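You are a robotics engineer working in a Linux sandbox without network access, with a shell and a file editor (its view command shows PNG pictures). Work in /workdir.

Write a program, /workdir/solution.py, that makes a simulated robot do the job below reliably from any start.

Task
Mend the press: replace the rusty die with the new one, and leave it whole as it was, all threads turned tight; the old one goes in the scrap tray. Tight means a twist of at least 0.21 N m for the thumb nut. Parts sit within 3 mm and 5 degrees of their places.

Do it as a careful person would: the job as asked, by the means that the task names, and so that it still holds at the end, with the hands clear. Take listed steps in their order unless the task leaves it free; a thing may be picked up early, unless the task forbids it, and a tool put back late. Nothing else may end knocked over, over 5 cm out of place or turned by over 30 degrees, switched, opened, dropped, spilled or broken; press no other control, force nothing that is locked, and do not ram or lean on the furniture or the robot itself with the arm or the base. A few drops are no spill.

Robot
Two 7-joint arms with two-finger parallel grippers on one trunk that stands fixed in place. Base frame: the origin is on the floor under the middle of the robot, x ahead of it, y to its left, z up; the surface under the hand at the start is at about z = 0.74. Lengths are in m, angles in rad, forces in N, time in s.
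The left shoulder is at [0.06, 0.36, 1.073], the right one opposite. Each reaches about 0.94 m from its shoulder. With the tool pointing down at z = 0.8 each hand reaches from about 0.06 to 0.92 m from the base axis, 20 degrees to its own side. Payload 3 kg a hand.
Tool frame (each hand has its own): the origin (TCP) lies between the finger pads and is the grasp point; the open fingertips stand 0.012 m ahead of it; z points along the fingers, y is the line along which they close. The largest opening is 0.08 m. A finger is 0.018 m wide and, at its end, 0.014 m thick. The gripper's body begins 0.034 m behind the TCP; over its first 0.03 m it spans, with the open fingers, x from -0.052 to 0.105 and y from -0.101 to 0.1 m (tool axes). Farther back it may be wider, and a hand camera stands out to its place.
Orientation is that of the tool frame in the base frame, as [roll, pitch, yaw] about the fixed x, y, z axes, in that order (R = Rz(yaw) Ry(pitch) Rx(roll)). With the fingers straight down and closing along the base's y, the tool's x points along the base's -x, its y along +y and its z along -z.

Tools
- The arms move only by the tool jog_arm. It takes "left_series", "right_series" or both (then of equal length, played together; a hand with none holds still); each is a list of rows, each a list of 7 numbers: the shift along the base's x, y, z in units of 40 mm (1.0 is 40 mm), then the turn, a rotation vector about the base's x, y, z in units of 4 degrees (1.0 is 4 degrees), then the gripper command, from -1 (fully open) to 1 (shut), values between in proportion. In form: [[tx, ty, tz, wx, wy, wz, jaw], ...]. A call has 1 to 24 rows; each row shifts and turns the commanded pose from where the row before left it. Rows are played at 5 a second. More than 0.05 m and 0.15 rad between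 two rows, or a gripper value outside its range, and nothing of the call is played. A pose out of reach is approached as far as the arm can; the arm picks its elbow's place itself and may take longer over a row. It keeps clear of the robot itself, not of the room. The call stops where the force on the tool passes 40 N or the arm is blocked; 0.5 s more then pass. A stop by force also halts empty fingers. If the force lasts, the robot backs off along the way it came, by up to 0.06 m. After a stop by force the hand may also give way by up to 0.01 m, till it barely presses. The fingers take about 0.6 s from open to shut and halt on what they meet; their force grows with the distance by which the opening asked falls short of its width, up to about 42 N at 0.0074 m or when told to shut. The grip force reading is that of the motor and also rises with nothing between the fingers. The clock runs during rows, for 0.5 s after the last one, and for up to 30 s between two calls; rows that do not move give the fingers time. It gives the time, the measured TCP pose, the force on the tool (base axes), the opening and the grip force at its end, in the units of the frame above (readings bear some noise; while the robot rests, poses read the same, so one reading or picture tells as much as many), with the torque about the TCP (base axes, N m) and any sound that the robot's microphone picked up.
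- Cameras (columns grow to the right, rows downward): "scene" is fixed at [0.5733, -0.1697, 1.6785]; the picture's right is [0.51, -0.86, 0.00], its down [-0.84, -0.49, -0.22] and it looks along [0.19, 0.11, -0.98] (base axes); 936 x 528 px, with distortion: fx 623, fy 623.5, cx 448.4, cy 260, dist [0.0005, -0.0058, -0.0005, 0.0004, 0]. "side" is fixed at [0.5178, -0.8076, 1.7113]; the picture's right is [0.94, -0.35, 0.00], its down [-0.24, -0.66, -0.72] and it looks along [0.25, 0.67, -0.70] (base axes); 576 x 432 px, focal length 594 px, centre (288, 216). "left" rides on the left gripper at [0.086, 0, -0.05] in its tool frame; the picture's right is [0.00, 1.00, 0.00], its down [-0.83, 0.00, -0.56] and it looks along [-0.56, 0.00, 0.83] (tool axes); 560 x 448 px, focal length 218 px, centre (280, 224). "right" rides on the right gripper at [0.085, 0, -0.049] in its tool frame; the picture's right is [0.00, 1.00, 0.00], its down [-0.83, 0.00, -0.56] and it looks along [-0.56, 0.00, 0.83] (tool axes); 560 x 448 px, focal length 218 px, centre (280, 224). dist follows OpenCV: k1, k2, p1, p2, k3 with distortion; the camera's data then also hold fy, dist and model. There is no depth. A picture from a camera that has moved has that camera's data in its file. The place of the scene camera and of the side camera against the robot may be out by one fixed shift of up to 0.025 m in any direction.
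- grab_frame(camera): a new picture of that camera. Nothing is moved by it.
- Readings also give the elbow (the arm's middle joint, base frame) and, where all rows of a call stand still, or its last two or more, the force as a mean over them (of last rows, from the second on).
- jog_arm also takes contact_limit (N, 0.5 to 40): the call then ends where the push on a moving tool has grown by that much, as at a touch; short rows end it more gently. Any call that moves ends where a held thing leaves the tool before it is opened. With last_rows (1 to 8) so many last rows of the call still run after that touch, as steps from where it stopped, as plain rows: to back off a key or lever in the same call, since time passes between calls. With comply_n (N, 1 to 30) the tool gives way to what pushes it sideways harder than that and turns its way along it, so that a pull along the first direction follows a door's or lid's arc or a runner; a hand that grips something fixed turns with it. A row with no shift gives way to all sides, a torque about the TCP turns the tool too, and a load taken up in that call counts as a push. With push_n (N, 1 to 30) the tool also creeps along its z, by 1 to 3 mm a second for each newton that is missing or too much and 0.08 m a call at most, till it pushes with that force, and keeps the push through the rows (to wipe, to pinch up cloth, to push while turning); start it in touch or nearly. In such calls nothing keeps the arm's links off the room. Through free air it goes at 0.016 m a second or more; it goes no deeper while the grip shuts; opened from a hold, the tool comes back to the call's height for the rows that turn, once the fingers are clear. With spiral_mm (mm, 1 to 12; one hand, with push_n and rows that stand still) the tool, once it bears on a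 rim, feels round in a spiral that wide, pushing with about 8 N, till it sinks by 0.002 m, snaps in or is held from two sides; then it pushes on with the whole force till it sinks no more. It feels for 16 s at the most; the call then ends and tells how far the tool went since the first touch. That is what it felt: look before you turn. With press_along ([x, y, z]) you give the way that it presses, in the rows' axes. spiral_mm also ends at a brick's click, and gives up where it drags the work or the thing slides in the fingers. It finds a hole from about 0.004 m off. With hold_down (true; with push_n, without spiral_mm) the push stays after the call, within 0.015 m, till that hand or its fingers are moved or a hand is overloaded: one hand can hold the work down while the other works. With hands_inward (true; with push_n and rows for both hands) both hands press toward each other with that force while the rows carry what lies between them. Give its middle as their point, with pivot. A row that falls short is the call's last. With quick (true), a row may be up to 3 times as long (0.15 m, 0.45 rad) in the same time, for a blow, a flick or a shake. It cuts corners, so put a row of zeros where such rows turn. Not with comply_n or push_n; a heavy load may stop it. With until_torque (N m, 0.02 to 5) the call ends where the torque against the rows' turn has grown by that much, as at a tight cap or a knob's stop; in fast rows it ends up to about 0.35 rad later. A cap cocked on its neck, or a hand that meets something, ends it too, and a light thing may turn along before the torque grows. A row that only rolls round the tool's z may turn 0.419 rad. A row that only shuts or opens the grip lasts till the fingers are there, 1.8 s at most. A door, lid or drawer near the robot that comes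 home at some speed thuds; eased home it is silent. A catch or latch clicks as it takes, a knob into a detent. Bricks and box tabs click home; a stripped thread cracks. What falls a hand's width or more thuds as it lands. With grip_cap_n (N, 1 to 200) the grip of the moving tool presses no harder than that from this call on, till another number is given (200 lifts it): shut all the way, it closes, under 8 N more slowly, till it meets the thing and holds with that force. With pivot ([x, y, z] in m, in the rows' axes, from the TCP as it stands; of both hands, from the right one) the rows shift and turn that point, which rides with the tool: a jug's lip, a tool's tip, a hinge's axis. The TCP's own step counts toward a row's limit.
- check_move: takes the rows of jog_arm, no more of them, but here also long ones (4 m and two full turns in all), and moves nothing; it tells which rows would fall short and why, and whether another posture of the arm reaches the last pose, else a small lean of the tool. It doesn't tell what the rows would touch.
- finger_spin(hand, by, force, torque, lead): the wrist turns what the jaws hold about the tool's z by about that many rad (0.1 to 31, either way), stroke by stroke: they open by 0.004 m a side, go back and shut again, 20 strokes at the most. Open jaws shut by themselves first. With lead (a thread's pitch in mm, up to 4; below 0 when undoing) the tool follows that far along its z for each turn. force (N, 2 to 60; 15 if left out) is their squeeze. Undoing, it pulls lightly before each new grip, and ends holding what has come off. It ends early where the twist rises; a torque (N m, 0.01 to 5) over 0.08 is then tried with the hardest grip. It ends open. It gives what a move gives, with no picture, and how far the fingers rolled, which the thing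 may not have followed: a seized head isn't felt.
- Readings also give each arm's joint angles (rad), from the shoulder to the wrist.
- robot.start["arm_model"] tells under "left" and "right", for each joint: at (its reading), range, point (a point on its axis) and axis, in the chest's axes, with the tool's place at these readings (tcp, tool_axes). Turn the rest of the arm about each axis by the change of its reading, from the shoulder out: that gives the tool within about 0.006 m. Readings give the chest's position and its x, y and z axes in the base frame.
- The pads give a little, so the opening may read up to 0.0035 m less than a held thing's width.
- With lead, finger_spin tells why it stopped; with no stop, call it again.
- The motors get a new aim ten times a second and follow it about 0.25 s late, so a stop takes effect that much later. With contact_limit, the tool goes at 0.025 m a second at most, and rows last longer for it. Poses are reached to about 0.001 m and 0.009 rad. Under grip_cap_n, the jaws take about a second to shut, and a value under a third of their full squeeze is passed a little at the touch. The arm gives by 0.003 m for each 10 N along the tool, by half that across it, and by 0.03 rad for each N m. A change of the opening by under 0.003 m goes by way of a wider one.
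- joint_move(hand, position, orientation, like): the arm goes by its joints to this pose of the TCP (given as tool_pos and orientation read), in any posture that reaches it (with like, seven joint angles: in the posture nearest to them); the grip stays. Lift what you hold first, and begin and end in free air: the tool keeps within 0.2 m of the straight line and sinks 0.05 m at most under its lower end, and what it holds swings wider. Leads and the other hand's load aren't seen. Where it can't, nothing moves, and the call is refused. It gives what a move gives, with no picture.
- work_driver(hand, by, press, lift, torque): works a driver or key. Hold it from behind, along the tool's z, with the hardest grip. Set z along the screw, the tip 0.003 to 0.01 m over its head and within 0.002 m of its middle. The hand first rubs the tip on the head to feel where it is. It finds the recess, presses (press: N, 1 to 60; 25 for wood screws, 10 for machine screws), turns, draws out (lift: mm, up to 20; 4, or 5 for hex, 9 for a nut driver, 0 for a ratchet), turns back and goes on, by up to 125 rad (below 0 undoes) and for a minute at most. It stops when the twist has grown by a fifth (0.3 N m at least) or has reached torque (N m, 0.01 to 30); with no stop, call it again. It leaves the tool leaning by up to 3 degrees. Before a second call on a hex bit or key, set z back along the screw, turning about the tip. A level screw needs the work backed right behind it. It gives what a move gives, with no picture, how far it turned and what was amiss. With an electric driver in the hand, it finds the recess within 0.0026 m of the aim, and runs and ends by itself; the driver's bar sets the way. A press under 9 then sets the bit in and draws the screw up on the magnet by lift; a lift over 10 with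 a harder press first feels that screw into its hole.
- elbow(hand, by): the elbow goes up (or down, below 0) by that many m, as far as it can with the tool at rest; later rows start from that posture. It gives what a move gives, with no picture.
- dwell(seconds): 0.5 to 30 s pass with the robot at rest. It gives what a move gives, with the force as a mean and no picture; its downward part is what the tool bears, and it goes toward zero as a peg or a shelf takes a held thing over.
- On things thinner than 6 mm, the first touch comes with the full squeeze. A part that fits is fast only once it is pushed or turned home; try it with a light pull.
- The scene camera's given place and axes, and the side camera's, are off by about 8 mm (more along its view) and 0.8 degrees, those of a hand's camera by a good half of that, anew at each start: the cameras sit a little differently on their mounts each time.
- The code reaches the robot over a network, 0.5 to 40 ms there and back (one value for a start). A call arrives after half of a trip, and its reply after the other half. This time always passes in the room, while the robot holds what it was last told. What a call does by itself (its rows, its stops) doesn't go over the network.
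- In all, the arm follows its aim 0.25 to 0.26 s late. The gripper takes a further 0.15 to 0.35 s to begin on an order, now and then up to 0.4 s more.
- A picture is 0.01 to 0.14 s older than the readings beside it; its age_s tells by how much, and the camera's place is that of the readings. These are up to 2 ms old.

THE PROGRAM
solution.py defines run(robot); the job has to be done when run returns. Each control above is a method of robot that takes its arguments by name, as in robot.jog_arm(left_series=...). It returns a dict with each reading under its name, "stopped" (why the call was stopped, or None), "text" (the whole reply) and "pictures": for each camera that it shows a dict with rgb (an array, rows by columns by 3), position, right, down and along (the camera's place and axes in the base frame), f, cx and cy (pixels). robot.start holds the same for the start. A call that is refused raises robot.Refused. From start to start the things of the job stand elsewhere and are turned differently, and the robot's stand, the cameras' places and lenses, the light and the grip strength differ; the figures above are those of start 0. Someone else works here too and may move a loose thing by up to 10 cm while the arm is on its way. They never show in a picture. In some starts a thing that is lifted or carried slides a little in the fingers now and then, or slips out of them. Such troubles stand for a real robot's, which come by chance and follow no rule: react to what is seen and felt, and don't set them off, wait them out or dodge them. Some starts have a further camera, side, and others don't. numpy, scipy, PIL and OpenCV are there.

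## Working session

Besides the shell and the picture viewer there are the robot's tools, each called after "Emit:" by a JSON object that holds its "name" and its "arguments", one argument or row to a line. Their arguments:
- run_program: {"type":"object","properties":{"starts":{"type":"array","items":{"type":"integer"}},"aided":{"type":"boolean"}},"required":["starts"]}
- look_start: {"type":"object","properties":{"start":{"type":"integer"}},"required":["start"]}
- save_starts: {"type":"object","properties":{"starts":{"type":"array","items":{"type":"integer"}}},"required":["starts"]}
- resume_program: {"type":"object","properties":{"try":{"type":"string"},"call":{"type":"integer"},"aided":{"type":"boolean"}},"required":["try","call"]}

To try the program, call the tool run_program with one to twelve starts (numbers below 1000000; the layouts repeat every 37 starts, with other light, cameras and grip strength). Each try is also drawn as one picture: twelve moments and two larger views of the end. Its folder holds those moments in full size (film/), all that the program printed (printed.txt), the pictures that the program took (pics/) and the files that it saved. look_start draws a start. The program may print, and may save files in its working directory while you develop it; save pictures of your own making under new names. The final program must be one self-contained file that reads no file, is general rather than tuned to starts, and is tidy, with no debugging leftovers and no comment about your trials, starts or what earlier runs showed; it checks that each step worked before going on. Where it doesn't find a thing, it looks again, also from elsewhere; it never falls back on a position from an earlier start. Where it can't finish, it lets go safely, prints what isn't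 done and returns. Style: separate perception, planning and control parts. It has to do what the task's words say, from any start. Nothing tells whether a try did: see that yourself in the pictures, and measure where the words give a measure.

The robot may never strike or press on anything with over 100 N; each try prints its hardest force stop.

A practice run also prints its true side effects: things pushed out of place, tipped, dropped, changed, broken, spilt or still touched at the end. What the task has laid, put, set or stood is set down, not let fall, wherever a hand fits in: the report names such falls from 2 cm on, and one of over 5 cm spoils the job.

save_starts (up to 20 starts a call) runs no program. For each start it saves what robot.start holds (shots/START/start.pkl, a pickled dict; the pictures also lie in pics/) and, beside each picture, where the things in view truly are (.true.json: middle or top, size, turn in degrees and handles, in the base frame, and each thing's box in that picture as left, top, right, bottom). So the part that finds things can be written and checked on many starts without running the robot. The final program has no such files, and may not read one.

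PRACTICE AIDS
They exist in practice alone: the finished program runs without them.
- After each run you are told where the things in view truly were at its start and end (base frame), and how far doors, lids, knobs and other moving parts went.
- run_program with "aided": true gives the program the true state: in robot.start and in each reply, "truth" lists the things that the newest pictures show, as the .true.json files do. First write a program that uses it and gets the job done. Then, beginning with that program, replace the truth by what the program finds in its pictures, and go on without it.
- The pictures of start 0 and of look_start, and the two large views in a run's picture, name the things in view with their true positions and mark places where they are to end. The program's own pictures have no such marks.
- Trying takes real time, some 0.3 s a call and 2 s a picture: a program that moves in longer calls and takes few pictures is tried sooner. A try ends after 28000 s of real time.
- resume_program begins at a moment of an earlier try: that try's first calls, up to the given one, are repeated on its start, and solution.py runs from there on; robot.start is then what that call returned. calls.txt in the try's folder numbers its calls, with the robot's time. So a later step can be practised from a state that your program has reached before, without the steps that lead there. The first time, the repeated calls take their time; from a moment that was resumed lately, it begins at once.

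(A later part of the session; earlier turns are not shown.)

```bash
cd /workdir && cat src/a_geometry.py src/b_vision.py
```

```text
"""Mend the press: take it apart, scrap the rusty die, fit the new one and screw it together again.

The file has five parts: geometry and the shapes of things, perception (fitting those shapes to the
edges in pictures), planning (reach, clearance, grasps, free places), control (moving one arm), and
the job that strings them together. Lengths are in metres, angles in degrees unless named otherwise.
"""
import functools
import itertools
from dataclasses import dataclass

import cv2
import numpy as np
from scipy import ndimage
from scipy.optimize import least_squares
from scipy.spatial import ConvexHull, cKDTree
from scipy.spatial.transform import Rotation

# ======================================================================================== geometry

UP = np.array([0.0, 0.0, 1.0])
DOWNWARD = np.diag([-1.0, 1.0, -1.0])       # tool axes with the fingers straight down, at yaw 0


def turn(axis, degrees):
    """The rotation about an axis, given as 'x', 'y', 'z' or as a unit vector."""
    axis = np.eye(3)['xyz'.index(axis)] if isinstance(axis, str) else np.asarray(axis)
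    return Rotation.from_rotvec(axis * np.radians(degrees)).as_matrix()


def angle_between(a, b):
    return np.degrees(np.arctan2(np.linalg.norm(np.cross(a, b)), np.dot(a, b)))


def least_turn(a, b):
    """The smallest rotation that takes the direction a to the direction b."""
    axis = np.cross(a, b) + np.cross(a, [3e-10, 1e-10, 2e-10])
    return turn(axis / np.linalg.norm(axis), angle_between(a, b))


def wrapped(degrees, period=360.0):
    return (degrees + period / 2) % period - period / 2


def shrunk(value, by):
    """A value brought nearer to zero by so much, but not past it."""
    return value - np.clip(value, -by, by)


def grid(*axes):
    """All combinations of the values on these axes, one in each row."""
    return np.stack(np.meshgrid(*axes, indexing='ij'), -1).reshape(-1, len(axes))


def spaced(low, high, step):
    """Evenly spaced values from low to high, both included, at most step apart."""
    return np.linspace(low, high, int(np.ceil((high - low) / step - 1e-9)) + 1)


class Pose:
    """A rigid placement: position p and rotation matrix R."""

    def __init__(self, p=(0.0, 0.0, 0.0), R=np.eye(3)):
        self.p, self.R = np.array(p, float), np.array(R, float)

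    def __matmul__(self, other):
        return Pose(self.outward(other.p), self.R @ other.R)

    def inverse(self):
        return Pose(-self.p @ self.R, self.R.T)

    def outward(self, points):
        return np.asarray(points) @ self.R.T + self.p

    def inward(self, points):
        return (np.asarray(points) - self.p) @ self.R

    def shifted(self, shift):
        return Pose(self.p + shift, self.R)

    def raised(self, height):
        return self.shifted(UP * height)

    def nudged(self, twist):
        """Shifted by twist[:3] and turned about its own origin by the rotation vector twist[3:]."""
        return Pose(self.p + twist[:3], Rotation.from_rotvec(twist[3:]).as_matrix() @ self.R)

    @property
    def yaw(self):
        level = least_turn(self.R[:, 2], UP) @ self.R
        return np.degrees(np.arctan2(level[1, 0], level[0, 0]))

    @property
    def tilt(self):
        return angle_between(self.R[:, 2], UP)


EDGE_STEP = 0.002


def segment(a, b):
    """Sample points and tangents along a straight edge."""
    a, b = np.array(a, float), np.array(b, float)
    length = np.linalg.norm(b - a)
    count = int(length / EDGE_STEP)
    share = (np.arange(count)[:, None] + 0.5) / max(count, 1)
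    return np.hstack([a + share * (b - a), np.tile((b - a) / max(length, 1e-9), (count, 1))])


def circle(x, y, z, radius):
    """Sample points and tangents along a level circle."""
    angle = spaced(0, 2 * np.pi, EDGE_STEP / radius)[1:]
    cos, sin = np.cos(angle), np.sin(angle)
    return np.column_stack([x + radius * cos, y + radius * sin, z + 0 * cos, -sin, cos, 0 * cos])


def rectangle(x, y, z):
    """Sample points and tangents along a level rectangle with these x and y ranges."""
    corners = [(x[0], y[0], z), (x[1], y[0], z), (x[1], y[1], z), (x[0], y[1], z)]
    return np.vstack([segment(corners[i - 1], corners[i]) for i in range(4)])


def about(half, middle=0.0):
    return middle - half, middle + half


class Box:
    """A solid box, given by its x, y and z ranges. A plain one shows no edges of its own."""

    def __init__(self, x, y, z, plain=False):
        self.low, self.high = np.sort([x, y, z]).T
        uprights = [segment((a, b, z[0]), (a, b, z[1])) for a in x for b in y]
        self.lines = np.vstack([rectangle(x, y, z[0]), rectangle(x, y, z[1]), *uprights])[:0 if plain else None]

    def edges(self, eye):
        return self.lines

    def span(self, origins, rays, shrink=0.0):
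        """Where rays enter and leave the solid, in multiples of their length."""
        a, b = (self.low + shrink - origins) / rays, (self.high - shrink - origins) / rays
        return np.minimum(a, b).max(-1), np.maximum(a, b).min(-1)

    def distance(self, points):
        out = np.maximum(self.low - points, points - self.high)
        return np.linalg.norm(np.maximum(out, 0), axis=-1) + np.minimum(out.max(-1), 0)

    def surface(self, step):
        points = grid(*(spaced(a, b, step) for a, b in zip(self.low, self.high)))
        return points[self.distance(points) > -1e-6]


class Cylinder:
    """A solid cylinder along z, given by its middle, its radius and its z range."""

    def __init__(self, x, y, radius, z):
        self.middle, self.radius = np.array([x, y]), radius
        self.low, self.high = np.array([x - radius, y - radius, z[0]]), np.array([x + radius, y + radius, z[1]])
        self.lines = np.vstack([circle(x, y, height, radius) for height in z])

    def edges(self, eye):
        away = eye[:2] - self.middle
        half = np.arccos(min(1.0, self.radius / max(np.linalg.norm(away), 1e-9)))
        angles = np.arctan2(away[1], away[0]) + np.array([half, -half])
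        sides = self.middle + self.radius * np.column_stack([np.cos(angles), np.sin(angles)])
        return np.vstack([self.lines, *(segment((*side, self.low[2]), (*side, self.high[2])) for side in sides)])

    def span(self, origins, rays, shrink=0.0):
        start, flat = origins[..., :2] - self.middle, rays[..., :2]
        a, b = (flat * flat).sum(-1), (start * flat).sum(-1)
        root = np.sqrt(np.maximum(b * b - a * ((start * start).sum(-1) - (self.radius - shrink) ** 2), 0))
        foot = (self.low[2] + shrink - origins[..., 2]) / rays[..., 2]
        top = (self.high[2] - shrink - origins[..., 2]) / rays[..., 2]
        return np.maximum((-b - root) / a, np.minimum(foot, top)), np.minimum((root - b) / a, np.maximum(foot, top))

    def distance(self, points):
        out = np.stack([np.linalg.norm(points[..., :2] - self.middle, axis=-1) - self.radius,
                        np.maximum(self.low[2] - points[..., 2], points[..., 2] - self.high[2])], -1)
        return np.linalg.norm(np.maximum(out, 0), axis=-1) + np.minimum(out.max(-1), 0)

    def surface(self, step):
        angles = spaced(0, 2 * np.pi, step / self.radius)[1:]
        wall = grid([self.radius], angles, spaced(self.low[2], self.high[2], step))
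        ends = grid(spaced(0, self.radius, step)[:-1], angles[::2], [self.low[2], self.high[2]])
        radius, angle, height = np.vstack([wall, ends]).T
        return np.column_stack([self.middle[0] + radius * np.cos(angle), self.middle[1] + radius * np.sin(angle),
                                height])


class Shape:
    """A union of solids, with further lines on them: marks (holes, labels, chamfers) and faint ones (ribs, folds)."""

    def __init__(self, solids, marks=(), ribs=()):
        self.solids, self.marks, self.ribs = solids, list(marks), list(ribs)
        self.low = np.min([solid.low for solid in solids], 0)
        self.high = np.max([solid.high for solid in solids], 0)

    def edges(self, eye, ribbed=False):
        """Points and tangents of the edges that an eye at this place sees."""
        lines = np.vstack([solid.edges(eye) for solid in self.solids] + self.marks + self.ribs * ribbed)
        rays = eye - lines[:, :3] + 1e-9
        across = np.linalg.norm(np.cross(lines[:, 3:], rays), axis=1) / np.linalg.norm(rays, axis=1)
        seen = across > 0.35
        for solid in self.solids:
            enter, leave = solid.span(lines[:, :3], rays, 0.0003)
            seen &= np.maximum(enter, 0) >= np.minimum(leave, 1)
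        return lines[seen]

    def distance(self, points):
        return np.min([solid.distance(points) for solid in self.solids], 0)

    @functools.cache
    def surface(self, step):
        points = np.vstack([solid.surface(step) for solid in self.solids])
        return points[self.distance(points) > -0.0005]


# ------------------------------------------------------------------- the shapes of the job's things
# The press, the tray and the block have their origin on the bench under their middle, the loose
# parts have it in their middle. All are long along their own y.

POST_Y = 0.058
THREAD_PITCH = 0.00125
NUT_WIDTH = 0.03


def nut_solids(y, z):
    """The knurled wheel of a thumb nut, and the collar on which it stands."""
    return [Cylinder(0, y, 0.0148, (z - 0.003, z + 0.007)), Cylinder(0, y, 0.009, (z - 0.007, z - 0.003))]


def bridge_solids(z):
    """The bridge's plate, the ram with its cap, the punch and the two bushes."""
    return [Box(about(0.021), about(0.076), (z - 0.011, z + 0.001)), Cylinder(0, 0, 0.0134, (z + 0.001, z + 0.0276)),
            Cylinder(0, 0, 0.006, (z + 0.03, z + 0.033)), Box(about(0.0035), about(0.015), (z - 0.029, z - 0.011)),
            *(Cylinder(0, y, 0.013, (z - 0.033, z - 0.011)) for y in about(POST_Y))]


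def frame_solids(outer, inner, z):
    """Four plain walls between an outer and an inner rectangle, each given by its half sizes."""
    return [wall for side in (-1, 1) for wall in (
        Box((side * inner[0], side * outer[0]), about(outer[1]), z, plain=True),
        Box(about(outer[0]), (side * inner[1], side * outer[1]), z, plain=True))]


def press_shape(assembled):
    """The fixed part of the press, alone or with its bridge, nuts and die in place."""
    solids = [Box(about(0.05), about(0.1), (0, 0.012)), *frame_solids((0.026, 0.036), (0.015, 0.022), (0.012, 0.0215))]
    marks = [rectangle((-0.045, -0.033), about(0.0355), 0.012), Box(about(0.026), about(0.036), (0.012, 0.0215)).lines]
    for y in about(POST_Y):
        solids += [Cylinder(0, y, 0.013, (0.012, 0.034)), Cylinder(0, y, 0.006, (0.034, 0.064)),
                   Cylinder(0, y, 0.004, (0.064, 0.0845)), *nut_solids(y, 0.075) * assembled]
    if assembled:
        return Shape(solids + [Box(about(0.013), about(0.02), (0.0215, 0.039)), *bridge_solids(0.067)], marks)
    return Shape(solids, marks + [rectangle(about(0.0135), about(0.0205), 0.02)])


def die_shape():
    """A block with a chamfered groove along its top."""
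    jaws = [Box((side * 0.004, side * 0.013), about(0.02), (0.0045, 0.0135), plain=True) for side in (-1, 1)]
    profile = [(0.004, 0.0045), (0.004, 0.011), (0.0065, 0.0135), (0.013, 0.0135), (0.013, 0.0045)]
    marks = []
    for side in (-1, 1):
        marks += [segment((side * x, -0.02, z), (side * x, 0.02, z)) for x, z in profile[:-1]]
        marks += [segment((side * a[0], y, a[1]), (side * b[0], y, b[1]))
                  for a, b in zip(profile, profile[1:]) for y in about(0.02)]
    return Shape([Box(about(0.013), about(0.02), (-0.0135, 0.0045)), *jaws], marks)


def tray_shape():
    floor = Box(about(0.055), about(0.08), (0, 0.004), plain=True)
    return Shape([floor, *frame_solids((0.055, 0.08), (0.052, 0.077), (0, 0.032))],
                 [rectangle(about(0.055), about(0.08), z) for z in (0, 0.032)],
                 [Box(about(0.0518), about(0.0768), (0.004, 0.032)).lines])


@functools.cache
def hand_shape(opening):
    """The gripper with its camera and wrist, in the tool frame, at an opening given in whole mm."""
    gap = opening / 2000
    fingers = [Box(about(half), (side * gap, side * (gap + thick)), z, plain=True) for side in (-1, 1)
               for half, thick, z in ((0.009, 0.0145, (0, 0.012)), (0.009, 0.018, (-0.012, 0)),
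                                      (0.0105, 0.027, (-0.034, -0.012)))]
    return Shape(fingers + [Box(x, y, z, plain=True) for x, y, z in (
        (about(0.021), about(0.102), (-0.05, -0.034)), (about(0.032), about(0.102), (-0.11, -0.05)),
        ((-0.054, -0.028), about(0.018), (-0.092, -0.045)), (about(0.055), about(0.055), (-0.25, -0.11)),
        ((0.03, 0.08), about(0.016), (-0.11, -0.07)), ((0.074, 0.119), about(0.017), (-0.092, -0.048)))])


BARE_PRESS, WHOLE_PRESS = press_shape(False), press_shape(True)
DIE, TRAY = die_shape(), tray_shape()
BRIDGE = Shape(bridge_solids(0), [circle(0, y, z, 0.0065) for y in about(POST_Y) for z in (0.001, -0.033)])
NUT = Shape(nut_solids(0, 0), [circle(0, 0, z, 0.0042) for z in about(0.007)],
            [segment(*turn('z', yaw).dot([[0.0148] * 2, [0, 0], [-0.003, 0.007]]).T) for yaw in range(0, 360, 5)])
BLOCK = Shape([Box(about(0.035), about(0.045), (0, 0.018))])


@dataclass(eq=False)
class Thing:
    """Something on the bench, with the pose in which it was last known (None if it is not)."""
    name: str
    shape: Shape
    pose: Pose = None


@dataclass(eq=False)
class Grip:
    """A way to hold a part: the line along which the fingers close, the width there, the height in the part
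    at which that line lies, and how far behind it the grasp point stays."""
    across: np.ndarray
    width: float
    height: float
    back: float


@dataclass(eq=False)
class Part(Thing):
    """A loose part: its place in the press, the ways it can lie (upright first) and be held (best first), and the
    turns after which it looks nearly the same."""
    seat: Pose = None
    rests: tuple = (np.eye(3),)
    grips: tuple = ()
    twins: tuple = ()
    rusty: bool = False
    sure: bool = False          # whether the pose is good enough to act on without a closer look

    def like(self, pose, reference):
        """Of the poses that look the same as this one, the one nearest to the reference rotation."""
        if self.shape is NUT:
            return Pose(pose.p, least_turn(reference[:, 2], pose.R[:, 2]) @ reference)
        return Pose(pose.p, max((pose.R, pose.R @ turn('z', 180)), key=lambda R: np.trace(reference.T @ R)))

    def gap(self, a, b):
        """The distance and the angle between two poses of the part."""
        turned = Rotation.from_matrix(self.like(a, b.R).R @ b.R.T)
        return np.linalg.norm(a.p - b.p), np.degrees(turned.magnitude())


def new_parts():
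    """The two nuts, the bridge, the rusty die and the new die."""
    x, y = np.eye(3)[:2]
    nuts = [Part(f'{side} thumb nut', NUT, seat=Pose((0, post, 0.075)),
                 rests=(np.eye(3), turn('x', 90), turn('x', 180)), twins=(Pose((0, 0, 0.004), turn('x', 180)),),
                 grips=tuple(Grip(turn('z', yaw) @ x, NUT_WIDTH, 0, 0.0085) for yaw in range(0, 180, 15)))
            for side, post in zip(('right', 'left'), about(POST_Y))]
    bridge = Part('bridge', BRIDGE, seat=Pose((0, 0, 0.067)),
                  rests=(*(turn('y', tilt) for tilt in (0, 72, 90, 106)), turn('x', 153)),
                  grips=(Grip(x, 0.042, -0.005, 0.009), Grip(y, 0.027, 0.018, 0.004)))
    dies = [Part(name, DIE, seat=Pose((0, 0, 0.0255)), rests=(np.eye(3), turn('y', 90), turn('x', 90), turn('y', 180)),
                 grips=(Grip(x, 0.026, 0, 0.0125), Grip(y, 0.04, 0, 0.0125)), rusty=rusty,
                 twins=tuple(Pose(R=turn('y', angle)) for angle in (90, 180, 270)))
            for name, rusty in (('rusty die', True), ('new die', False))]
    return nuts, bridge, *dies


# ====================================================================================== perception

GOOD_MATCH, FAIR_MATCH, POOR_MATCH = 0.43, 0.33, 0.26
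BATCH = 500                 # how many poses are worked on at once
ALL_WAYS = np.eye(6)
ON_A_PLANE = ALL_WAYS[:, [0, 1, 5]]
SIGHT_LINES = np.array([[np.sqrt(1 - z * z) * np.cos(2.39996 * i), np.sqrt(1 - z * z) * np.sin(2.39996 * i), z]
                        for i, z in enumerate(np.linspace(-0.997, 0.997, 300))], np.float32)


class Mount:
    """By how much a camera is off its reported pose: in its own axes, and together with the arm that carries it."""

    def __init__(self, own=Pose(), carrier=(0.0, 0.0, 0.0)):
        self.own, self.carrier = own, np.array(carrier)

    def correct(self, reported):
        return (reported @ self.own).shifted(self.carrier)


class View:
    """One picture as a pinhole view: where its edges are, and what stands in front of them."""

    def __init__(self, picture, mount, hand=None):
        self.focal = np.array([picture['f'], picture.get('fy', picture['f'])])
        self.centre = np.array([picture['cx'], picture['cy']]) - 0.5
        rgb = np.ascontiguousarray(picture['rgb'])
        if picture.get('dist') is not None:
            lens = np.array([[self.focal[0], 0, self.centre[0]], [0, self.focal[1], self.centre[1]], [0, 0, 1]])
            maps = cv2.initUndistortRectifyMap(lens, np.array(picture['dist'], float), None, lens,
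                                               rgb.shape[1::-1], cv2.CV_32FC1)
            rgb = cv2.remap(rgb, *maps, cv2.INTER_CUBIC, borderMode=cv2.BORDER_REPLICATE)
        self.raw, self.gain = rgb, np.float32(140 / np.percentile(rgb, 60))
        self.size = np.array(rgb.shape[1::-1])
        axes = np.column_stack([picture['right'], picture['down'], picture['along']])
        self.reported = Pose(picture['position'], Rotation.from_matrix(axes).as_matrix())
        self.eye = mount.correct(self.reported)
        self.hand = hand
        self.slopes, self.faint = self.structure(0.8)
        self.trust = np.ones(self.size[::-1], np.float32)       # how much an edge counts at each pixel
        self.cover([])

    @property
    def rgb(self):
        """The colours, brought to a common brightness."""
        return self.raw * self.gain

    def structure(self, blur):
        """The products xx, yy and xy of the colour slopes, and the squared slope below which an edge is faint."""
        smooth = cv2.GaussianBlur(self.rgb, (0, 0), blur)
        dx, dy = (cv2.Sobel(smooth, -1, *order, scale=(blur + 0.6) / 11.2) for order in ((1, 0), (0, 1)))
        slopes = np.dstack([(a * b).sum(-1) for a, b in ((dx, dx), (dy, dy), (dx, dy))])
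        return slopes, 9 * max(1.0, float(np.percentile(slopes[..., 0] + slopes[..., 1], 35)))

    def project(self, points):
        """Pixels and depths of points given in the base frame."""
        local = self.eye.inward(points)
        return local[..., :2] / np.maximum(local[..., 2:], 1e-4) * self.focal + self.centre, local[..., 2]

    def rays(self, low, high):
        """The lines of sight, in the camera's axes, of the pixels from one corner to another."""
        columns, rows = np.meshgrid(*((np.arange(low[k], high[k]) - self.centre[k]) / self.focal[k] for k in (0, 1)))
        return np.dstack([columns, rows, np.ones_like(rows)])

    def cover(self, things):
        """Takes note of known things: what they hide, and which edges are theirs."""
        self.depth = np.full(self.size[::-1], np.inf, np.float32)
        self.taken = np.zeros(self.size[::-1], np.uint8)
        self.fields = {}
        for thing in things:
            self.render(thing.shape.solids, thing.pose)
        for thing in things:
            self.taken[self.cells(self.outline(thing.shape, thing.pose, ribbed=True)[1])] = 1
        self.taken = cv2.dilate(self.taken, np.ones((5, 5), np.uint8))
        if self.hand:
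            self.render(self.hand.shape.solids[:8], self.hand.pose)
        self.depth = cv2.erode(self.depth, np.ones((3, 3), np.uint8))
        self.depth[:3], self.depth[-3:], self.depth[:, :3], self.depth[:, -3:] = 0, 0, 0, 0

    def render(self, solids, pose):
        for solid in solids:
            pixels = self.project(pose.outward(grid(*zip(solid.low, solid.high))))[0]
            low, high = (np.clip(bound, 0, self.size).astype(int) for bound in (pixels.min(0), pixels.max(0) + 2))
            rays = self.rays(low, high) @ (self.eye.R.T @ pose.R) + 1e-9
            enter, leave = solid.span(pose.inward(self.eye.p), rays)
            patch = self.depth[low[1]:high[1], low[0]:high[0]]
            np.minimum(patch, np.where((enter < leave) & (enter > 0), enter, np.inf), out=patch, casting='unsafe')

    def cells(self, pixels):
        """The row and column indices nearest to these pixels."""
        columns, rows = np.moveaxis(np.clip(pixels + 0.5, 0, self.size - 1).astype(np.int32), -1, 0)
        return rows, columns

    def sees(self, points, slack=0.003):
        pixels, depth = self.project(points)
        return (depth > 0.02) & (depth < self.depth[self.cells(pixels)] + slack)

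    def outline(self, shape, pose, ribbed=False):
        """The visible edge points of a shape: in space, in the picture, and their normals there."""
        lines = shape.edges(pose.inward(self.eye.p), ribbed)
        lines = lines[self.sees(pose.outward(lines[:, :3]))]
        points = pose.outward(lines[:, :3])
        pixels = self.project(points)[0]
        along = self.project(points + lines[:, 3:] @ pose.R.T * 1e-4)[0] - pixels
        return points, pixels, along[:, ::-1] * [-1, 1] / np.linalg.norm(along, axis=1, keepdims=True)

    def nearest_edges(self, pixels, normals, reach):
        """For each point, the offset along its normal to an edge that runs the same way, and how clear that is."""
        offsets = spaced(-reach - 0.25, reach + 0.25, 0.25)
        probes = (pixels[:, None] + offsets[:, None] * normals[:, None]).astype(np.float32)
        xx, yy, xy = np.moveaxis(cv2.remap(self.slopes, probes, None, cv2.INTER_LINEAR), -1, 0)
        x, y = normals.T[..., None]
        across, total = np.abs(xx * x * x + yy * y * y + 2 * xy * x * y), xx + yy
        peak = (across[:, 1:-1] >= across[:, :-2]) & (across[:, 1:-1] > across[:, 2:])
        clear = peak * np.maximum((3 * across - 2 * total) / (total + self.faint), 0)[:, 1:-1]
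        best = (clear * across[:, 1:-1] ** 0.25 * np.exp(-(offsets[1:-1] / reach) ** 2)).argmax(1)
        return offsets[1:-1][best], clear[np.arange(len(best)), best]

    def crests(self):
        """The pixels on which edges run, with the normals of those edges and how clear they are."""
        xx, yy, xy = np.moveaxis(self.slopes, -1, 0)
        angle, strength = 0.5 * np.arctan2(2 * xy, xx - yy), xx + yy
        pixels, normals = np.dstack(np.meshgrid(*map(np.arange, self.size))), np.dstack([np.cos(angle), np.sin(angle)])
        beside = [cv2.remap(strength, (pixels + way * normals).astype(np.float32), None, cv2.INTER_LINEAR)
                  for way in (-1, 1)]
        crest = strength > np.maximum(np.maximum(*beside), self.faint)
        return pixels[crest], normals[crest], strength[crest] / (strength[crest] + 4 * self.faint)

    def direction_field(self, distance, grain):
        """Edge directions (as doubled angles) at a grain given in m, without the edges of known things."""
        blur = round(max(0.8, 0.6 * grain * self.focal[0] / distance), 1)
        if blur not in self.fields:
            slopes, faint = self.structure(blur)
            xx, yy, xy = np.moveaxis(slopes, -1, 0)
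            field = np.dstack([yy - xx, -2 * xy]) / (xx + yy + faint)[..., None]
            self.fields[blur] = (field * (self.trust * (1 - 0.7 * self.taken))[..., None]).astype(np.float32)
        return self.fields[blur]


@functools.cache
def templates(shape):
    """For each line of sight, an even choice of the shape's visible edge points and tangents."""
    count = 48 if np.linalg.norm(shape.high - shape.low) < 0.1 else 128
    chosen = []
    for sight in SIGHT_LINES:
        lines = shape.edges(sight * 0.4)
        chosen.append(lines[np.linspace(0, len(lines) - 1, count).astype(int)])
    return np.array(chosen, np.float32)


def rough_scores(shape, places, rotations, views, grain):
    """How well the edges in the views run along the shape's outline, for many poses at once."""
    total, weight = np.zeros(len(places)), np.full(len(places), 0.15 + 0.1 * len(views))
    for view in views:
        field = view.direction_field(np.linalg.norm(places.mean(0) - view.eye.p), grain)
        for start in range(0, len(places), BATCH):
            batch = slice(start, start + BATCH)
            origin = view.eye.inward(places[batch]).astype(np.float32)[:, None]
            axes = (rotations[batch].transpose(0, 2, 1) @ view.eye.R).astype(np.float32)
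            lines = templates(shape)[((axes * origin).sum(-1) @ SIGHT_LINES.T).argmin(1)]
            points, tangents = lines[..., :3] @ axes + origin, lines[..., 3:] @ axes
            depth = np.maximum(points[..., 2], 1e-4)
            x, y = points[..., 0] / depth, points[..., 1] / depth
            cells = view.cells(np.dstack([x, y]) * view.focal.astype(np.float32) + view.centre.astype(np.float32))
            seen = (depth > 0.02) & (depth < view.depth[cells] + 0.004)
            tx, ty = tangents[..., 0] - x * tangents[..., 2], tangents[..., 1] - y * tangents[..., 2]
            found = field[cells]
            match = (found[..., 0] * (tx * tx - ty * ty) + found[..., 1] * 2 * tx * ty) / (tx * tx + ty * ty + 1e-6)
            total[batch] += (match * seen).mean(1)
            weight[batch] += 0.9 * seen.mean(1)
    return total / weight


def refine(shape, pose, views, ways=ALL_WAYS, reaches=(4, 3, 3, 2, 2, 1.5, 1.5)):
    """Moves a pose, in the given ways only, until the shape's outline lies on the edges in the views."""
    damping = ways.T @ np.diag([3e4] * 3 + [30.0] * 3) @ ways
    for reach in reaches:
        normal_matrix, pull = damping.copy(), np.zeros(ways.shape[1])
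        for view in views:
            points, pixels, normals = view.outline(shape, pose)
            if len(points) == 0:
                continue
            offsets, clear = view.nearest_edges(pixels, normals, reach)
            local = view.eye.inward(points)
            sideways = normals * view.focal / local[:, 2:]
            slope = np.column_stack([sideways, -(sideways * local[:, :2]).sum(1) / local[:, 2]]) @ view.eye.R.T
            jacobian = np.hstack([slope, np.cross(points - pose.p, slope)]) @ ways
            weights = clear / (1 + (2.5 * offsets / reach) ** 2)
            normal_matrix += jacobian.T @ (jacobian * weights[:, None])
            pull += jacobian.T @ (weights * offsets)
        pose = pose.nudged(ways @ np.linalg.solve(normal_matrix, pull))
    return pose


def agreement(shape, pose, views):
    """The share, from 0 to 1, of the shape's outline that lies on clear edges in the views, whichever way it runs."""
    found, expected, whole = np.zeros((len(views), 2, 2)), np.zeros((len(views), 2, 2)), 1
    for k, view in enumerate(views):
        _, pixels, normals = view.outline(shape, pose)
        whole += len(shape.edges(pose.inward(view.eye.p)))
        if len(pixels):
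            offsets, clear = view.nearest_edges(pixels, normals, 2.0)
            weights = clear * np.exp(-0.5 * (offsets / 1.2) ** 2) * view.trust[view.cells(pixels)]
            telling = normals * (1 - 0.7 * view.taken[view.cells(pixels)])[:, None]
            found[k], expected[k] = telling.T @ (normals * weights[:, None]), telling.T @ normals
    found, expected = (np.sqrt(np.abs(np.linalg.det(sums))).sum() for sums in (found, expected))
    return found / max(expected + 6, 0.18 * whole)


def coverage(shape, pose, views):
    """The share, from 0 to 1, of the edges in and close round the shape's picture that its outline accounts for."""
    total, count = 0.0, 12.0
    for view in views:
        points, pixels, normals = view.outline(shape, pose, ribbed=True)
        if len(pixels) < 10:
            continue
        depth = view.project(points)[1].mean()
        margin, gap = view.focal[0] / depth * np.array([0.004, EDGE_STEP])
        spots, ways, clear = view.crests
        near = np.flatnonzero(((spots > pixels.min(0) - margin) & (spots < pixels.max(0) + margin)).all(1))
        sides, cells = ConvexHull(pixels, qhull_options='QJ').equations, view.cells(spots[near])
        near = near[((spots[near] @ sides[:, :2].T + sides[:, 2]).max(1) < margin)
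                    & (view.taken[cells] == 0) & (view.depth[cells] > depth - 0.01)]
        distances, nearest = cKDTree(pixels).query(spots[near], 4)
        offsets = ((spots[near, None] - pixels[nearest]) * normals[nearest]).sum(-1)
        along = (np.abs((ways[near, None] * normals[nearest]).sum(-1)) > 0.85) & (distances < gap + 1.5)
        total += (clear[near] * (along * np.exp(-0.5 * (offsets / 1.3) ** 2)).max(1, initial=0)).sum()
        count += clear[near].sum()
    return total / count


@dataclass
class Match:
    """A pose with its score, and the score of the best clearly different pose at the same place."""
    pose: Pose
    score: float
    rival: float = 0.0


def rated(shape, pose, views):
    """A pose with a score that is high only if outline and picture each account for the other."""
    return Match(pose, np.sqrt(agreement(shape, pose, views) * coverage(shape, pose, views)))


def best_of(matches):
    return max(matches, key=lambda match: match.score)
```

```bash
cd /workdir && cat src/f_job.py
```

```text
# ========================================================================================= the job


class Crew:
    """Both arms at the bench: only one at a time is out, and its ways lead over the things on the bench."""

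    def __init__(self, robot):
        self.body, self.bench = Body(robot), Bench()
        self.arms = {side: Arm(self.body, side) for side in ('left', 'right')}

    def nearest_arm(self, place):
        return min(self.arms.values(), key=lambda arm: np.linalg.norm(place - arm.reach.shoulder))

    def other(self, arm):
        return self.arms['right' if arm.side == 'left' else 'left']

    def travel(self, arm, goal, opening=None):
        self.send_home(self.other(arm))
        if arm.twisted and not arm.part:
            self.send_home(arm)
            arm.untwist()
        self.follow_route(arm, goal, opening)

    def send_home(self, arm):
        if np.linalg.norm(arm.tool.p - arm.reach.home.p) > 0.02:
            self.follow_route(arm, arm.reach.home, 0.08)

    def follow_route(self, arm, goal, opening):
        load = (arm.part.shape, arm.held) if arm.part else None
        if opening and not load:
            arm.asked = opening
        widest = arm.opening if load else max(arm.opening, arm.asked)
        arm.move(*route(arm.reach, arm.tool, goal, self.bench.obstacles(), widest, load))


class Lookout:
    """Takes the cameras to where they can see, and enters what they find in the model of the bench."""

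    def __init__(self, crew):
        self.crew, self.bench, self.body = crew, crew.bench, crew.body

    def area(self, step, height=0.0, middle=(0.74, 0.0), half=(0.24, 0.6)):
        return grid(*(spaced(*about(h, m), step) for h, m in zip(half, middle)), [self.bench.level + height])

    def look_from(self, arm, tool):
        self.crew.travel(arm, tool, 0.08)
        return arm.view()

    def overview(self, shift=0.0):
        """Pictures of the whole bench by camera name: from each hand, and from the fixed cameras with the arms away."""
        views = {}
        for side, arm in self.crew.arms.items():
            target = np.array([0.79 - shift, arm.reach.sign * (0.14 + 2 * shift), self.bench.level])
            views[side] = self.look_from(arm, viewpoint(target, 0.36, -500 * shift * arm.reach.sign, -12))
            self.crew.send_home(arm)
        views.update({camera: self.body.view(camera) for camera in ('scene', 'side')})
        return {camera: view for camera, view in views.items() if view}

    def survey(self):
        """Finds the press, learns from it how the cameras sit, then finds the other things and the free room."""
        for shift in (0.0, 0.05, 0.09):
            views = self.overview(shift)
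            if self.find_press(views) and self.measure_press(views) and self.find_tray(list(views.values())):
                self.map_bench(views)
                return
        raise Stuck('the press or the scrap tray is not to be seen')

    def find_press(self, views):
        """Seeks the press among the dark things in each view in turn, and tells whether it was found."""
        for view in views.values():
            view.cover([])
            places = tinted(view, self.area(0.006, 0.02), is_dark, 0.03) - UP * 0.02
            match = len(places) and find_level(WHOLE_PRESS, [view], places, yawed(np.eye(3), 5, 180), 0.006)
            if match and match.score > GOOD_MATCH:
                self.place_press(match.pose)
                return True
        return False

    def place_press(self, pose):
        bench = self.bench
        bench.press.pose, bench.level = pose, pose.p[2]
        for part in (*bench.nuts, bench.bridge, bench.rusty_die):
            part.pose, part.sure = bench.seat(part), True

    def measure_press(self, overviews):
        """Views the press from all round with each hand, which gives its exact pose and the cameras' mounts."""
        bench, rough = self.bench, self.bench.press.pose
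        views = list(overviews.items())
        for side, arm in self.crew.arms.items():
            tour = viewpoints(arm.reach, arm.tool, rough.p + UP * 0.04, 4, np.arange(0.17, 0.33, 0.02),
                              (-30, 0, 20), Obstacles(self.room_to_look(rough), bench.level))
            views += [(side, self.look_from(arm, tool)) for tool in tour]
        measured = measure(views, rough)
        if measured:
            self.place_press(measured[0])
            self.body.mounts.update(measured[1])
        return bool(measured)

    @staticmethod
    def room_to_look(press):
        """Obstacles to assume before the bench is mapped: the press, low things round it and tall ones behind."""
        low = grid(spaced(-0.15, 0.2, 0.01), spaced(-0.4, 0.4, 0.01), [0.05]) + press.p
        tall = grid([0.19], spaced(-0.4, 0.4, 0.01), spaced(0.05, 0.25, 0.01)) + press.p
        return np.vstack([press.outward(WHOLE_PRESS.surface(0.004)) + UP * 0.01, low, tall])

    def find_by_tint(self, thing, views, test, radius):
        """Seeks a level thing of one colour and tells whether it was found."""
        for view in views:
            view.cover(self.bench.things(thing))
        places = np.unique(np.vstack([tinted(view, self.area(0.005), test, radius) for view in views]), axis=0)
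        match = len(places) and find_level(thing.shape, views, places, yawed(np.eye(3), 6, 180), 0.005)
        if match and match.score > GOOD_MATCH:
            thing.pose = match.pose
            return True
        return False

    def find_tray(self, views):
        return self.find_by_tint(self.bench.tray, views, is_red, 0.035)

    def map_bench(self, views):
        bench = self.bench
        from_above = [view for camera, view in views.items() if camera != 'side']
        self.find_by_tint(bench.block, from_above, is_dark, 0.028)
        bench.surface = Surface(from_above, bench.press.pose, bench.things())
        leads = self.leads(bench.new_die, from_above)
        bench.new_die.pose = leads[0] if leads else None

    def leads(self, part, views):
        """The likeliest poses of a part anywhere on the bench."""
        matches = recognise(part, views, self.bench.things(part), self.bench.surface, self.area(0.004, 0.015), count=2)
        return [match.pose for match in matches if match.score > 0.75 * POOR_MATCH]

    def locate(self, part):
        """Makes sure of a part's pose: close by where it was last known, and failing that all over the bench."""
        if part.sure or (part.pose is not None and self.close_in(part, part.pose.p)):
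            return
        for shift in (0.0, 0.05, 0.09):
            views = [view for camera, view in self.overview(shift).items() if camera != 'side']
            if any(self.close_in(part, lead.p) for lead in self.leads(part, views)):
                return
        raise Stuck(f'the {part.name} is not to be seen')

    def close_in(self, part, place):
        """Seeks a part round a place in close views from several sides, and tells whether it was found."""
        bench = self.bench
        others, obstacles = bench.things(part), bench.obstacles()
        lifts = np.arange(0, 0.011, 0.002) if part.shape is NUT else (0, 0.008)
        seats = [bench.seat(part).raised(lift) for lift in lifts]
        for count in (2, 3, 5):
            arm = self.crew.nearest_arm(place)
            place = np.r_[place[:2], min(place[2], bench.level + 0.04)]
            distances = np.arange(0.19 if part.shape is BRIDGE else 0.14, 0.34, 0.02)
            tour = viewpoints(arm.reach, arm.tool, place, count, distances, (-20, 0, 15), obstacles, others)
            views = [self.look_from(arm, tool) for tool in tour]
            places = self.area(0.004, 0.015, place[:2], (0.12, 0.12))
            matches = recognise(part, views, others, bench.surface, places, seats)
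            if not matches or matches[0].score < POOR_MATCH:
                return False
            best = matches[0]
            if np.linalg.norm((best.pose.p - place)[:2]) < 0.02 * count + 0.01 and (
                    best.score > max(GOOD_MATCH, 1.1 * best.rival) if count < 5 else best.score > FAIR_MATCH):
                part.pose, part.sure = part.like(best.pose, (part.pose or bench.press.pose).R), True
                return True
            place = best.pose.p
        return False

    def confirm(self, arm, part):
        """Tells from one picture whether a part is still about as it was known, and sharpens its pose."""
        view = arm.view()
        view.cover(self.bench.things(part))
        pose = refine(part.shape, part.pose, [view], ON_A_PLANE)
        distance, angle = part.gap(pose, part.pose)
        part.sure = rated(part.shape, pose, [view]).score > 0.9 * GOOD_MATCH and distance < 0.005 and angle < 6
        if part.sure:
            part.pose = part.like(pose, part.pose.R)
        return part.sure

    def confirm_seat(self, arm, part):
        """Looks whether a part that the hand has just left is home; in doubt, from more sides."""
        part.pose = self.bench.seat(part)
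        if not (self.confirm(arm, part) and self.bench.seated(part)):
            part.sure = False
            self.locate(part)

    def confirm_tray(self, arm):
        """Checks in one picture that the tray is where it was known; if not, seeks it."""
        view, tray = arm.view(), self.bench.tray
        view.cover(self.bench.things(tray) + [Thing('load', arm.part.shape, arm.tool @ arm.held)])
        pose = refine(TRAY, tray.pose, [view], ON_A_PLANE, (8, 6, 4, 3, 2, 2))
        if agreement(TRAY, pose, [view]) > GOOD_MATCH and np.linalg.norm(pose.p - tray.pose.p) < 0.008:
            return True
        self.crew.travel(arm, viewpoint(tray.pose.p, 0.3, arm.reach.middle_yaw(tray.pose.p) + 45 * arm.reach.sign, 0))
        if not self.find_tray([arm.view()]):
            raise Trouble('the scrap tray is not where it was')
        return False

    def check_hold(self, arm):
        """Looks how the part sits in the fingers, and tells whether it has slid."""
        match = find_held(arm.part, arm.view(), arm.held)
        if match.score < FAIR_MATCH:
            return False
        distance, angle = arm.part.gap(match.pose, arm.held)
        arm.held = match.pose
        return distance > 0.002 or angle > 2


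class Handler:
    """Picks parts up and sets them down on the bench or in the tray."""
    CARRYING_GRIP = 40

    def __init__(self, crew, lookout):
        self.crew, self.bench, self.lookout = crew, crew.bench, lookout
        self.vain_grasps, self.taken_spots = [], []

    def straddle(self, arm, tool, way_in=UP):
        """Brings the open fingers down on either side of a part."""
        above = tool.shifted(way_in * 0.028)
        arm.settle(above, 0.0012)
        if arm.feel(tool, 5) and np.linalg.norm(arm.tool.p - tool.p) > 0.003:
            arm.move(above)
            raise Trouble('the hand met something on its way to a grasp')
        arm.settle(tool, 0.001)

    def pick(self, part, grasp):
        """Takes a part, once a last look shows it still in its place, lifts it clear and gives the arm that has it."""
        arm = self.crew.arms[grasp.reach.side]
        way_in = grasp.way_in(part.pose)
        self.crew.travel(arm, (part.pose @ grasp.tool).shifted(way_in * 0.05), grasp.opening)
        if not self.bench.seated(part) and not self.lookout.confirm(arm, part):
            raise Trouble(f'the {part.name} is not where it was')
        tool, part.sure = part.pose @ grasp.tool, False
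        self.vain_grasps.append(tool)
        self.straddle(arm, tool, way_in)
        arm.squeeze(self.CARRYING_GRIP, grasp.grip.width)
        self.vain_grasps.pop()
        clear = 0.058 if part.shape is BRIDGE and self.bench.engaged(part) else 0.03
        arm.take(part, grasp.grip, part.pose)
        arm.move(arm.tool.raised(clear), step=0.008)
        return arm

    def set_down(self, arm, spots, most_tilt=180, next_reach=None, check=None):
        """Stands the held part on one of the spots, lets go once it bears, and tells whether that was done."""
        part, obstacles = arm.part, self.bench.obstacles()
        for hold_seen in (False, True):
            tools = placings(part, arm.held, arm.reach, arm.tool, spots, obstacles, arm.width + 0.014, most_tilt)
            tool = best_placing(part, arm.held, tools, next_reach, self.bench)
            if tool is None:
                return False
            self.crew.travel(arm, tool.raised(0.03))
            if not hold_seen and check and not check(arm):
                return False
            if hold_seen or not self.lookout.check_hold(arm):
                break
        arm.move(tool.raised(0.012), step=0.01)
        if not arm.feel(tool.raised(-0.03), 3) or arm.tool.p[2] > tool.p[2] + 0.008:
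            self.taken_spots.append(tool.p)
            raise Trouble(f'the {part.name} did not meet the bench at its height')
        as_planned = abs(arm.tool.p[2] - tool.p[2]) < 0.003
        arm.release()
        arm.move(arm.tool.raised(0.045), step=0.015)
        if as_planned and part.pose.tilt < 4:
            part.pose, part.sure = standing(part, part.pose, spots[0][2]), True
        return True

    def park(self, arm, next_arm=None):
        """Sets the held part down on the bench close by, and where the next arm can take it."""
        part, reaches = arm.part, [arm.reach, (next_arm or arm).reach]
        spots = free_spots(part, self.bench, reaches, arm.tool.p, self.taken_spots)
        if not self.set_down(arm, spots, next_reach=reaches[1]):
            raise Trouble(f'there is no room to set the {part.name} down')

    def square_grasp(self, part, arm):
        grasp = best_square_grasp(part, part.pose, arm.reach, arm.tool, self.bench)
        return None if grasp is None or was_tried(part.pose @ grasp.tool, self.vain_grasps) else grasp

    def any_grasp(self, part, arm):
        """The best grasp of a part as it lies, by this arm or else by the other; with none, the part is shifted."""
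        grasp = best_any_grasp(part, [arm.reach, self.crew.other(arm).reach], self.bench.obstacles(part),
                               self.vain_grasps)
        if grasp is None:
            self.vain_grasps, part.sure = [], False
            self.drag(part)
            raise Trouble(f'the {part.name} lay where no hand could take it')
        return grasp

    def drag(self, part):
        """Presses the shut fingertips on a part and draws it along the bench, if it can be reached at all."""
        plan = dragging(part, [arm.reach for arm in self.crew.arms.values()], self.bench.obstacles(part))
        if plan:
            reach, start, end = plan
            arm = self.crew.arms[reach.side]
            self.crew.travel(arm, start.raised(0.025), 0.001)
            arm.settle(start.raised(0.008))
            if arm.feel(start.raised(-0.006), 3):
                arm.wipe(end.p - start.p, 18)
                part.pose = part.pose.shifted(end.p - start.p)

    def lift(self, part, arm):
        """Picks a part up, if possible with this arm, and gives the arm that has it."""
        grasp = self.square_grasp(part, arm)
        if grasp is None and self.bench.clear_of_press(part):
            grasp = best_any_grasp(part, [arm.reach], self.bench.obstacles(part), self.vain_grasps)
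        return self.pick(part, grasp or self.square_grasp(part, self.crew.other(arm)) or self.any_grasp(part, arm))

    def discard(self, part):
        """Sets a part down in the scrap tray, or where the arm that reaches the tray can take it."""
        tray = self.bench.tray
        arm = self.lift(part, self.crew.nearest_arm(tray.pose.p))
        for _ in range(2):
            spots = list(tray.pose.outward(grid([0, -0.02, 0.02], [0, -0.035, 0.035], [0.004])))
            most_tilt = 180 if arm is self.crew.nearest_arm(tray.pose.p) else 12
            if self.set_down(arm, spots, most_tilt, check=self.lookout.confirm_tray):
                self.lookout.confirm(arm, part)
                return
        self.park(arm, self.crew.nearest_arm(tray.pose.p))

    def fetch(self, part, arm):
        """Gets a part into this arm's fingers with a square grasp, if need be after standing it up nearer by."""
        for _ in range(5):
            self.lookout.locate(part)
            grasp = self.square_grasp(part, arm)
            if grasp:
                self.pick(part, grasp)
                return
            self.park(self.pick(part, self.any_grasp(part, arm)), arm)
        raise Trouble(f'the {part.name} does not come to stand upright')

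    def recover(self):
        """After trouble: sets down what the hands hold, and lifts them out of the work."""
        for arm in self.crew.arms.values():
            if arm.tool.p[2] > self.bench.level + 0.2 and not arm.part:
                continue
            if not arm.part and arm.asked == 0:
                arm.spread(max(arm.opening, arm.width or 0) + FINGER_GAP)
            arm.move(arm.tool.raised(0.06 if arm.part else 0.04), step=0.01)
            if arm.part:
                self.park(arm)


class Fitter:
    """Puts parts into the press, and turns the nuts off and on."""
    STROKE, TURNING_GRIP, TIGHTENING_GRIP, TIGHT = 280, 20, 32, 0.21
    NUT_OPENING, TURNING_BACK, THREAD_START = 0.041, 0.0085, 0.009

    def __init__(self, crew, lookout, handler):
        self.crew, self.bench, self.lookout, self.handler = crew, crew.bench, lookout, handler

    def arm_for(self, part):
        return self.crew.nearest_arm(self.bench.seat(part).p)

    def line_up(self, arm, height):
        """Holds the part square at a height over its seat and gives the tool's pose with the part seated."""
        part, seat = arm.part, self.bench.seat(arm.part)
        yaws = {NUT: range(-180, 180, 10), DIE: (0, 180), BRIDGE: (0,)}[part.shape]
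        seats = [Pose(seat.p, seat.R @ turn('z', yaw)) for yaw in yaws]
        seats = [seat for seat in seats if arm.reach.allows(seat @ arm.held.inverse())]
        if not seats:
            raise Trouble(f'the arm cannot bring the {part.name} to its seat as it is held')
        seat = min(seats, key=lambda seat: arm.reach.effort(arm.tool, seat @ arm.held.inverse()))
        self.crew.travel(arm, (seat @ arm.held.inverse()).raised(height))
        slid = self.lookout.check_hold(arm)
        tool = seat @ arm.held.inverse()
        if slid and (angle_between(tool.R[:, 2], -UP) > 12 or not arm.reach.allows(tool)
                     or self.bench.obstacles().hand_gap(tool, arm.width + 0.008) < 0.0005):
            raise Trouble(f'the {part.name} has slid too far in the fingers')
        return tool

    def insert(self, arm, tool, entry, force, caught):
        """Lowers the held part from its entry height and pushes it home; caught higher up, it feels its way in."""
        def short():
            return arm.tool.p[2] - tool.p[2]

        if short() > entry + 0.01 and arm.feel(tool.raised(entry), force):
            raise Trouble(f'something is in the way of the {arm.part.name}')
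        arm.settle(tool.raised(entry))
        touched = arm.feel(tool.raised(-0.012), 0.8 * force)
        for spiral_mm, slack in ((None, 0.003), (4, caught), (None, caught)):
            if short() > slack:
                arm.push(force, spiral_mm)
        if short() > caught or not touched:
            raise Trouble(f'the {arm.part.name} does not go into its place')

    def fit(self, part):
        """Puts the die into its pocket or the bridge on its posts, and looks that it is seated."""
        arm = self.arm_for(part)
        self.handler.fetch(part, arm)
        hover, entry, caught = (0.06, 0.058, 0.012) if part.shape is BRIDGE else (0.07, 0.016, 0.0055)
        self.insert(arm, self.line_up(arm, hover), entry, 10, caught)
        arm.release()
        arm.move(arm.tool.raised(0.075), step=0.015)
        self.lookout.confirm_seat(arm, part)

    def nut_tool(self, arm, nut, height, end):
        """The tool's pose on a nut at a height over its seat, at the one or the other end of the wrist's stroke."""
        place = self.bench.seat(nut).p + UP * (height + self.TURNING_BACK)
        return tool_at(place, arm.reach.middle_yaw(place) + end * self.STROKE / 2)

    def reach_for_nut(self, arm, tool):
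        self.crew.travel(arm, tool.raised(0.04), self.NUT_OPENING)
        self.handler.straddle(arm, tool)

    def regrip(self, arm, tool, force):
        if arm.asked != self.NUT_OPENING:
            arm.spread(self.NUT_OPENING)
        back = arm.reach.attitude(tool)[2] - arm.yaw
        if abs(back) > 5:
            arm.roll(back)
        arm.settle(tool, 0.0012)
        arm.squeeze(force, NUT_WIDTH)

    @staticmethod
    def comes_away(arm):
        """Pulls lightly at the gripped nut and tells whether it follows."""
        before = arm.tool.p[2]
        arm.play([arm.row(UP * 0.005)])
        if arm.tool.p[2] - before > 0.0018:
            return True
        arm.play([arm.row(UP * -0.005)])
        return False

    def unscrew(self, nut):
        """Turns a nut off its stud and parks it."""
        arm = self.arm_for(nut)
        height, nut.sure = max(0.0, self.bench.height(nut)), False
        self.reach_for_nut(arm, self.nut_tool(arm, nut, height, -1))
        lead = THREAD_PITCH * self.STROKE / 360
        for stroke in range(14):
            self.regrip(arm, self.nut_tool(arm, nut, height, -1), self.TURNING_GRIP if stroke else self.TIGHTENING_GRIP)
            if arm.roll(self.STROKE, lead, quick=True):
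                raise Trouble(f'the {nut.name} does not turn')
            height = min(height + lead, self.THREAD_START)
            if height > 0.005 and self.comes_away(arm):
                break
        else:
            raise Trouble(f'the {nut.name} does not come off')
        arm.squeeze(self.handler.CARRYING_GRIP, NUT_WIDTH)
        arm.take(nut, nut.grips[0], Pose(arm.tool.p - UP * self.TURNING_BACK, arm.tool.R @ DOWNWARD @ turn('z', 90)))
        arm.move(arm.tool.raised(0.02), step=0.006)
        self.handler.park(arm)

    def put_on_stud(self, nut):
        arm = self.arm_for(nut)
        self.handler.fetch(nut, arm)
        self.insert(arm, self.line_up(arm, 0.024).raised(self.THREAD_START), 0.012, 5, 0.0045)
        arm.let_go()
        arm.spread(self.NUT_OPENING)
        nut.pose = self.bench.seat(nut).raised(min(self.bench.height(nut), self.THREAD_START))

    def run_down(self, arm, nut):
        """Turns a nut down its stud until it resists, and gives how high over its seat it should then be."""
        height = max(0.0, self.bench.height(nut))
        lead = THREAD_PITCH * self.STROKE / 360
        for stroke in range(14):
            self.regrip(arm, self.nut_tool(arm, nut, height, 1), self.TURNING_GRIP)
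            if height > self.THREAD_START - 0.002:
                arm.play([arm.row(UP * -0.0008)])
            before = arm.yaw
            stopped = arm.roll(-self.STROKE, -lead, quick=True, until_torque=0.12)
            height = max(0.0, height - THREAD_PITCH * (before - arm.yaw) / 360)
            if stopped:
                return height
            if stroke == 1 and self.comes_away(arm):
                raise Trouble(f'the thread of the {nut.name} does not catch')
        raise Trouble(f'the {nut.name} does not come to bear')

    def tighten(self, arm, nut):
        """Turns a seated nut on until the pads slip on it, and checks the twist that it has taken."""
        for force in (self.TIGHTENING_GRIP, 1.4 * self.TIGHTENING_GRIP):
            self.regrip(arm, self.nut_tool(arm, nut, 0, 1), force)
            twists = []
            while len(twists) < 8 and not arm.roll(-16, per_row=4):
                twists.append(arm.reading('ft_torque')[2])
            if sum(twist > 1.25 * self.TIGHT for twist in twists) >= 2:
                return
        raise Trouble(f'the {nut.name} does not take the twist')

    def screw_on(self, nut):
        """Puts a nut on its stud, runs it down, tightens it and looks that it is seated."""
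        arm = self.arm_for(nut)
        self.lookout.locate(nut)
        if self.bench.engaged(nut):
            self.reach_for_nut(arm, self.nut_tool(arm, nut, max(0.0, self.bench.height(nut)), 1))
        else:
            self.put_on_stud(nut)
        nut.sure = False
        if self.run_down(arm, nut) > 0.0025:
            self.handler.recover()
            self.lookout.locate(nut)
            if not self.bench.seated(nut):
                self.unscrew(nut)
                raise Trouble(f'the {nut.name} bound on its thread')
            self.reach_for_nut(arm, self.nut_tool(arm, nut, 0, 1))
        self.tighten(arm, nut)
        arm.spread(self.NUT_OPENING)
        arm.move(arm.tool.raised(0.05), step=0.015)
        self.lookout.confirm_seat(arm, nut)


class Job:
    """The stages of the repair, each repeated from a new look until it is seen to be done."""
    TRIES = 12

    def __init__(self, robot):
        self.crew = Crew(robot)
        self.bench, self.lookout = self.crew.bench, Lookout(self.crew)
        self.handler = Handler(self.crew, self.lookout)
        self.fitter = Fitter(self.crew, self.lookout, self.handler)

    def stages(self):
        """The name of each stage, and a function that has one go at it and tells whether it is done."""
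        bench, bind = self.bench, functools.partial
        return [('survey the bench', self.survey),
                *((f'take the {nut.name} off', bind(self.take_off, nut)) for nut in bench.nuts),
                ('take the bridge off', bind(self.take_off, bench.bridge)),
                ('put the rusty die in the scrap tray', self.scrap),
                ('fit the new die', bind(self.put_back, bench.new_die)),
                ('put the bridge back', bind(self.put_back, bench.bridge)),
                *((f'screw the {nut.name} on tight', bind(self.fasten, nut)) for nut in bench.nuts)]

    def survey(self):
        self.lookout.survey()
        return True

    def take_off(self, part):
        self.lookout.locate(part)
        if part.shape is NUT and self.bench.engaged(part):
            self.fitter.unscrew(part)
        elif not self.bench.clear_of_press(part):
            self.handler.park(self.handler.lift(part, self.fitter.arm_for(part)))
        return self.bench.clear_of_press(part)

    def scrap(self):
        die = self.bench.rusty_die
        self.lookout.locate(die)
        if not self.bench.in_tray(die):
            self.handler.discard(die)
        return self.bench.in_tray(die)

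    def put_back(self, part):
        self.lookout.locate(part)
        if not self.bench.seated(part):
            self.fitter.fit(part)
        return self.bench.seated(part)

    def fasten(self, nut):
        self.fitter.screw_on(nut)
        return self.bench.seated(nut)

    def achieve(self, stage):
        """Repeats a stage until it is done, and clears up after each trouble."""
        for _ in range(self.TRIES):
            try:
                if stage():
                    return
            except Trouble as trouble:
                print(f'Trouble: {trouble}.')
                self.recover()
        raise Stuck('the same stage went wrong again and again')

    def recover(self):
        for _ in range(3):
            try:
                return self.handler.recover()
            except Trouble as trouble:
                print(f'Trouble: {trouble}.')
        raise Stuck('the hands do not come free')

    def withdraw(self):
        """Lowers what a hand still holds until it bears, lets go of it, and takes both hands away."""
        for arm in self.crew.arms.values():
            try:
                if arm.part:
                    arm.feel(arm.tool.raised(self.bench.level - arm.tool.p[2]), 3)
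                    arm.release()
                self.crew.send_home(arm)
            except Trouble as trouble:
                print(f'Trouble: {trouble}.')

    def run(self):
        """Goes through the stages. Whatever stops them, it tells what is left undone and lets go safely."""
        stages = self.stages()
        try:
            while stages:
                self.achieve(stages[0][1])
                stages.pop(0)
            print('Done: the new die is in, both nuts are tight, and the rusty die is in the scrap tray.')
        except Exception as reason:
            print(f'Stopped: {reason}. Not done: {"; ".join(name for name, _ in stages)}.')
        self.withdraw()


def run(robot):
    Job(robot).run()
```

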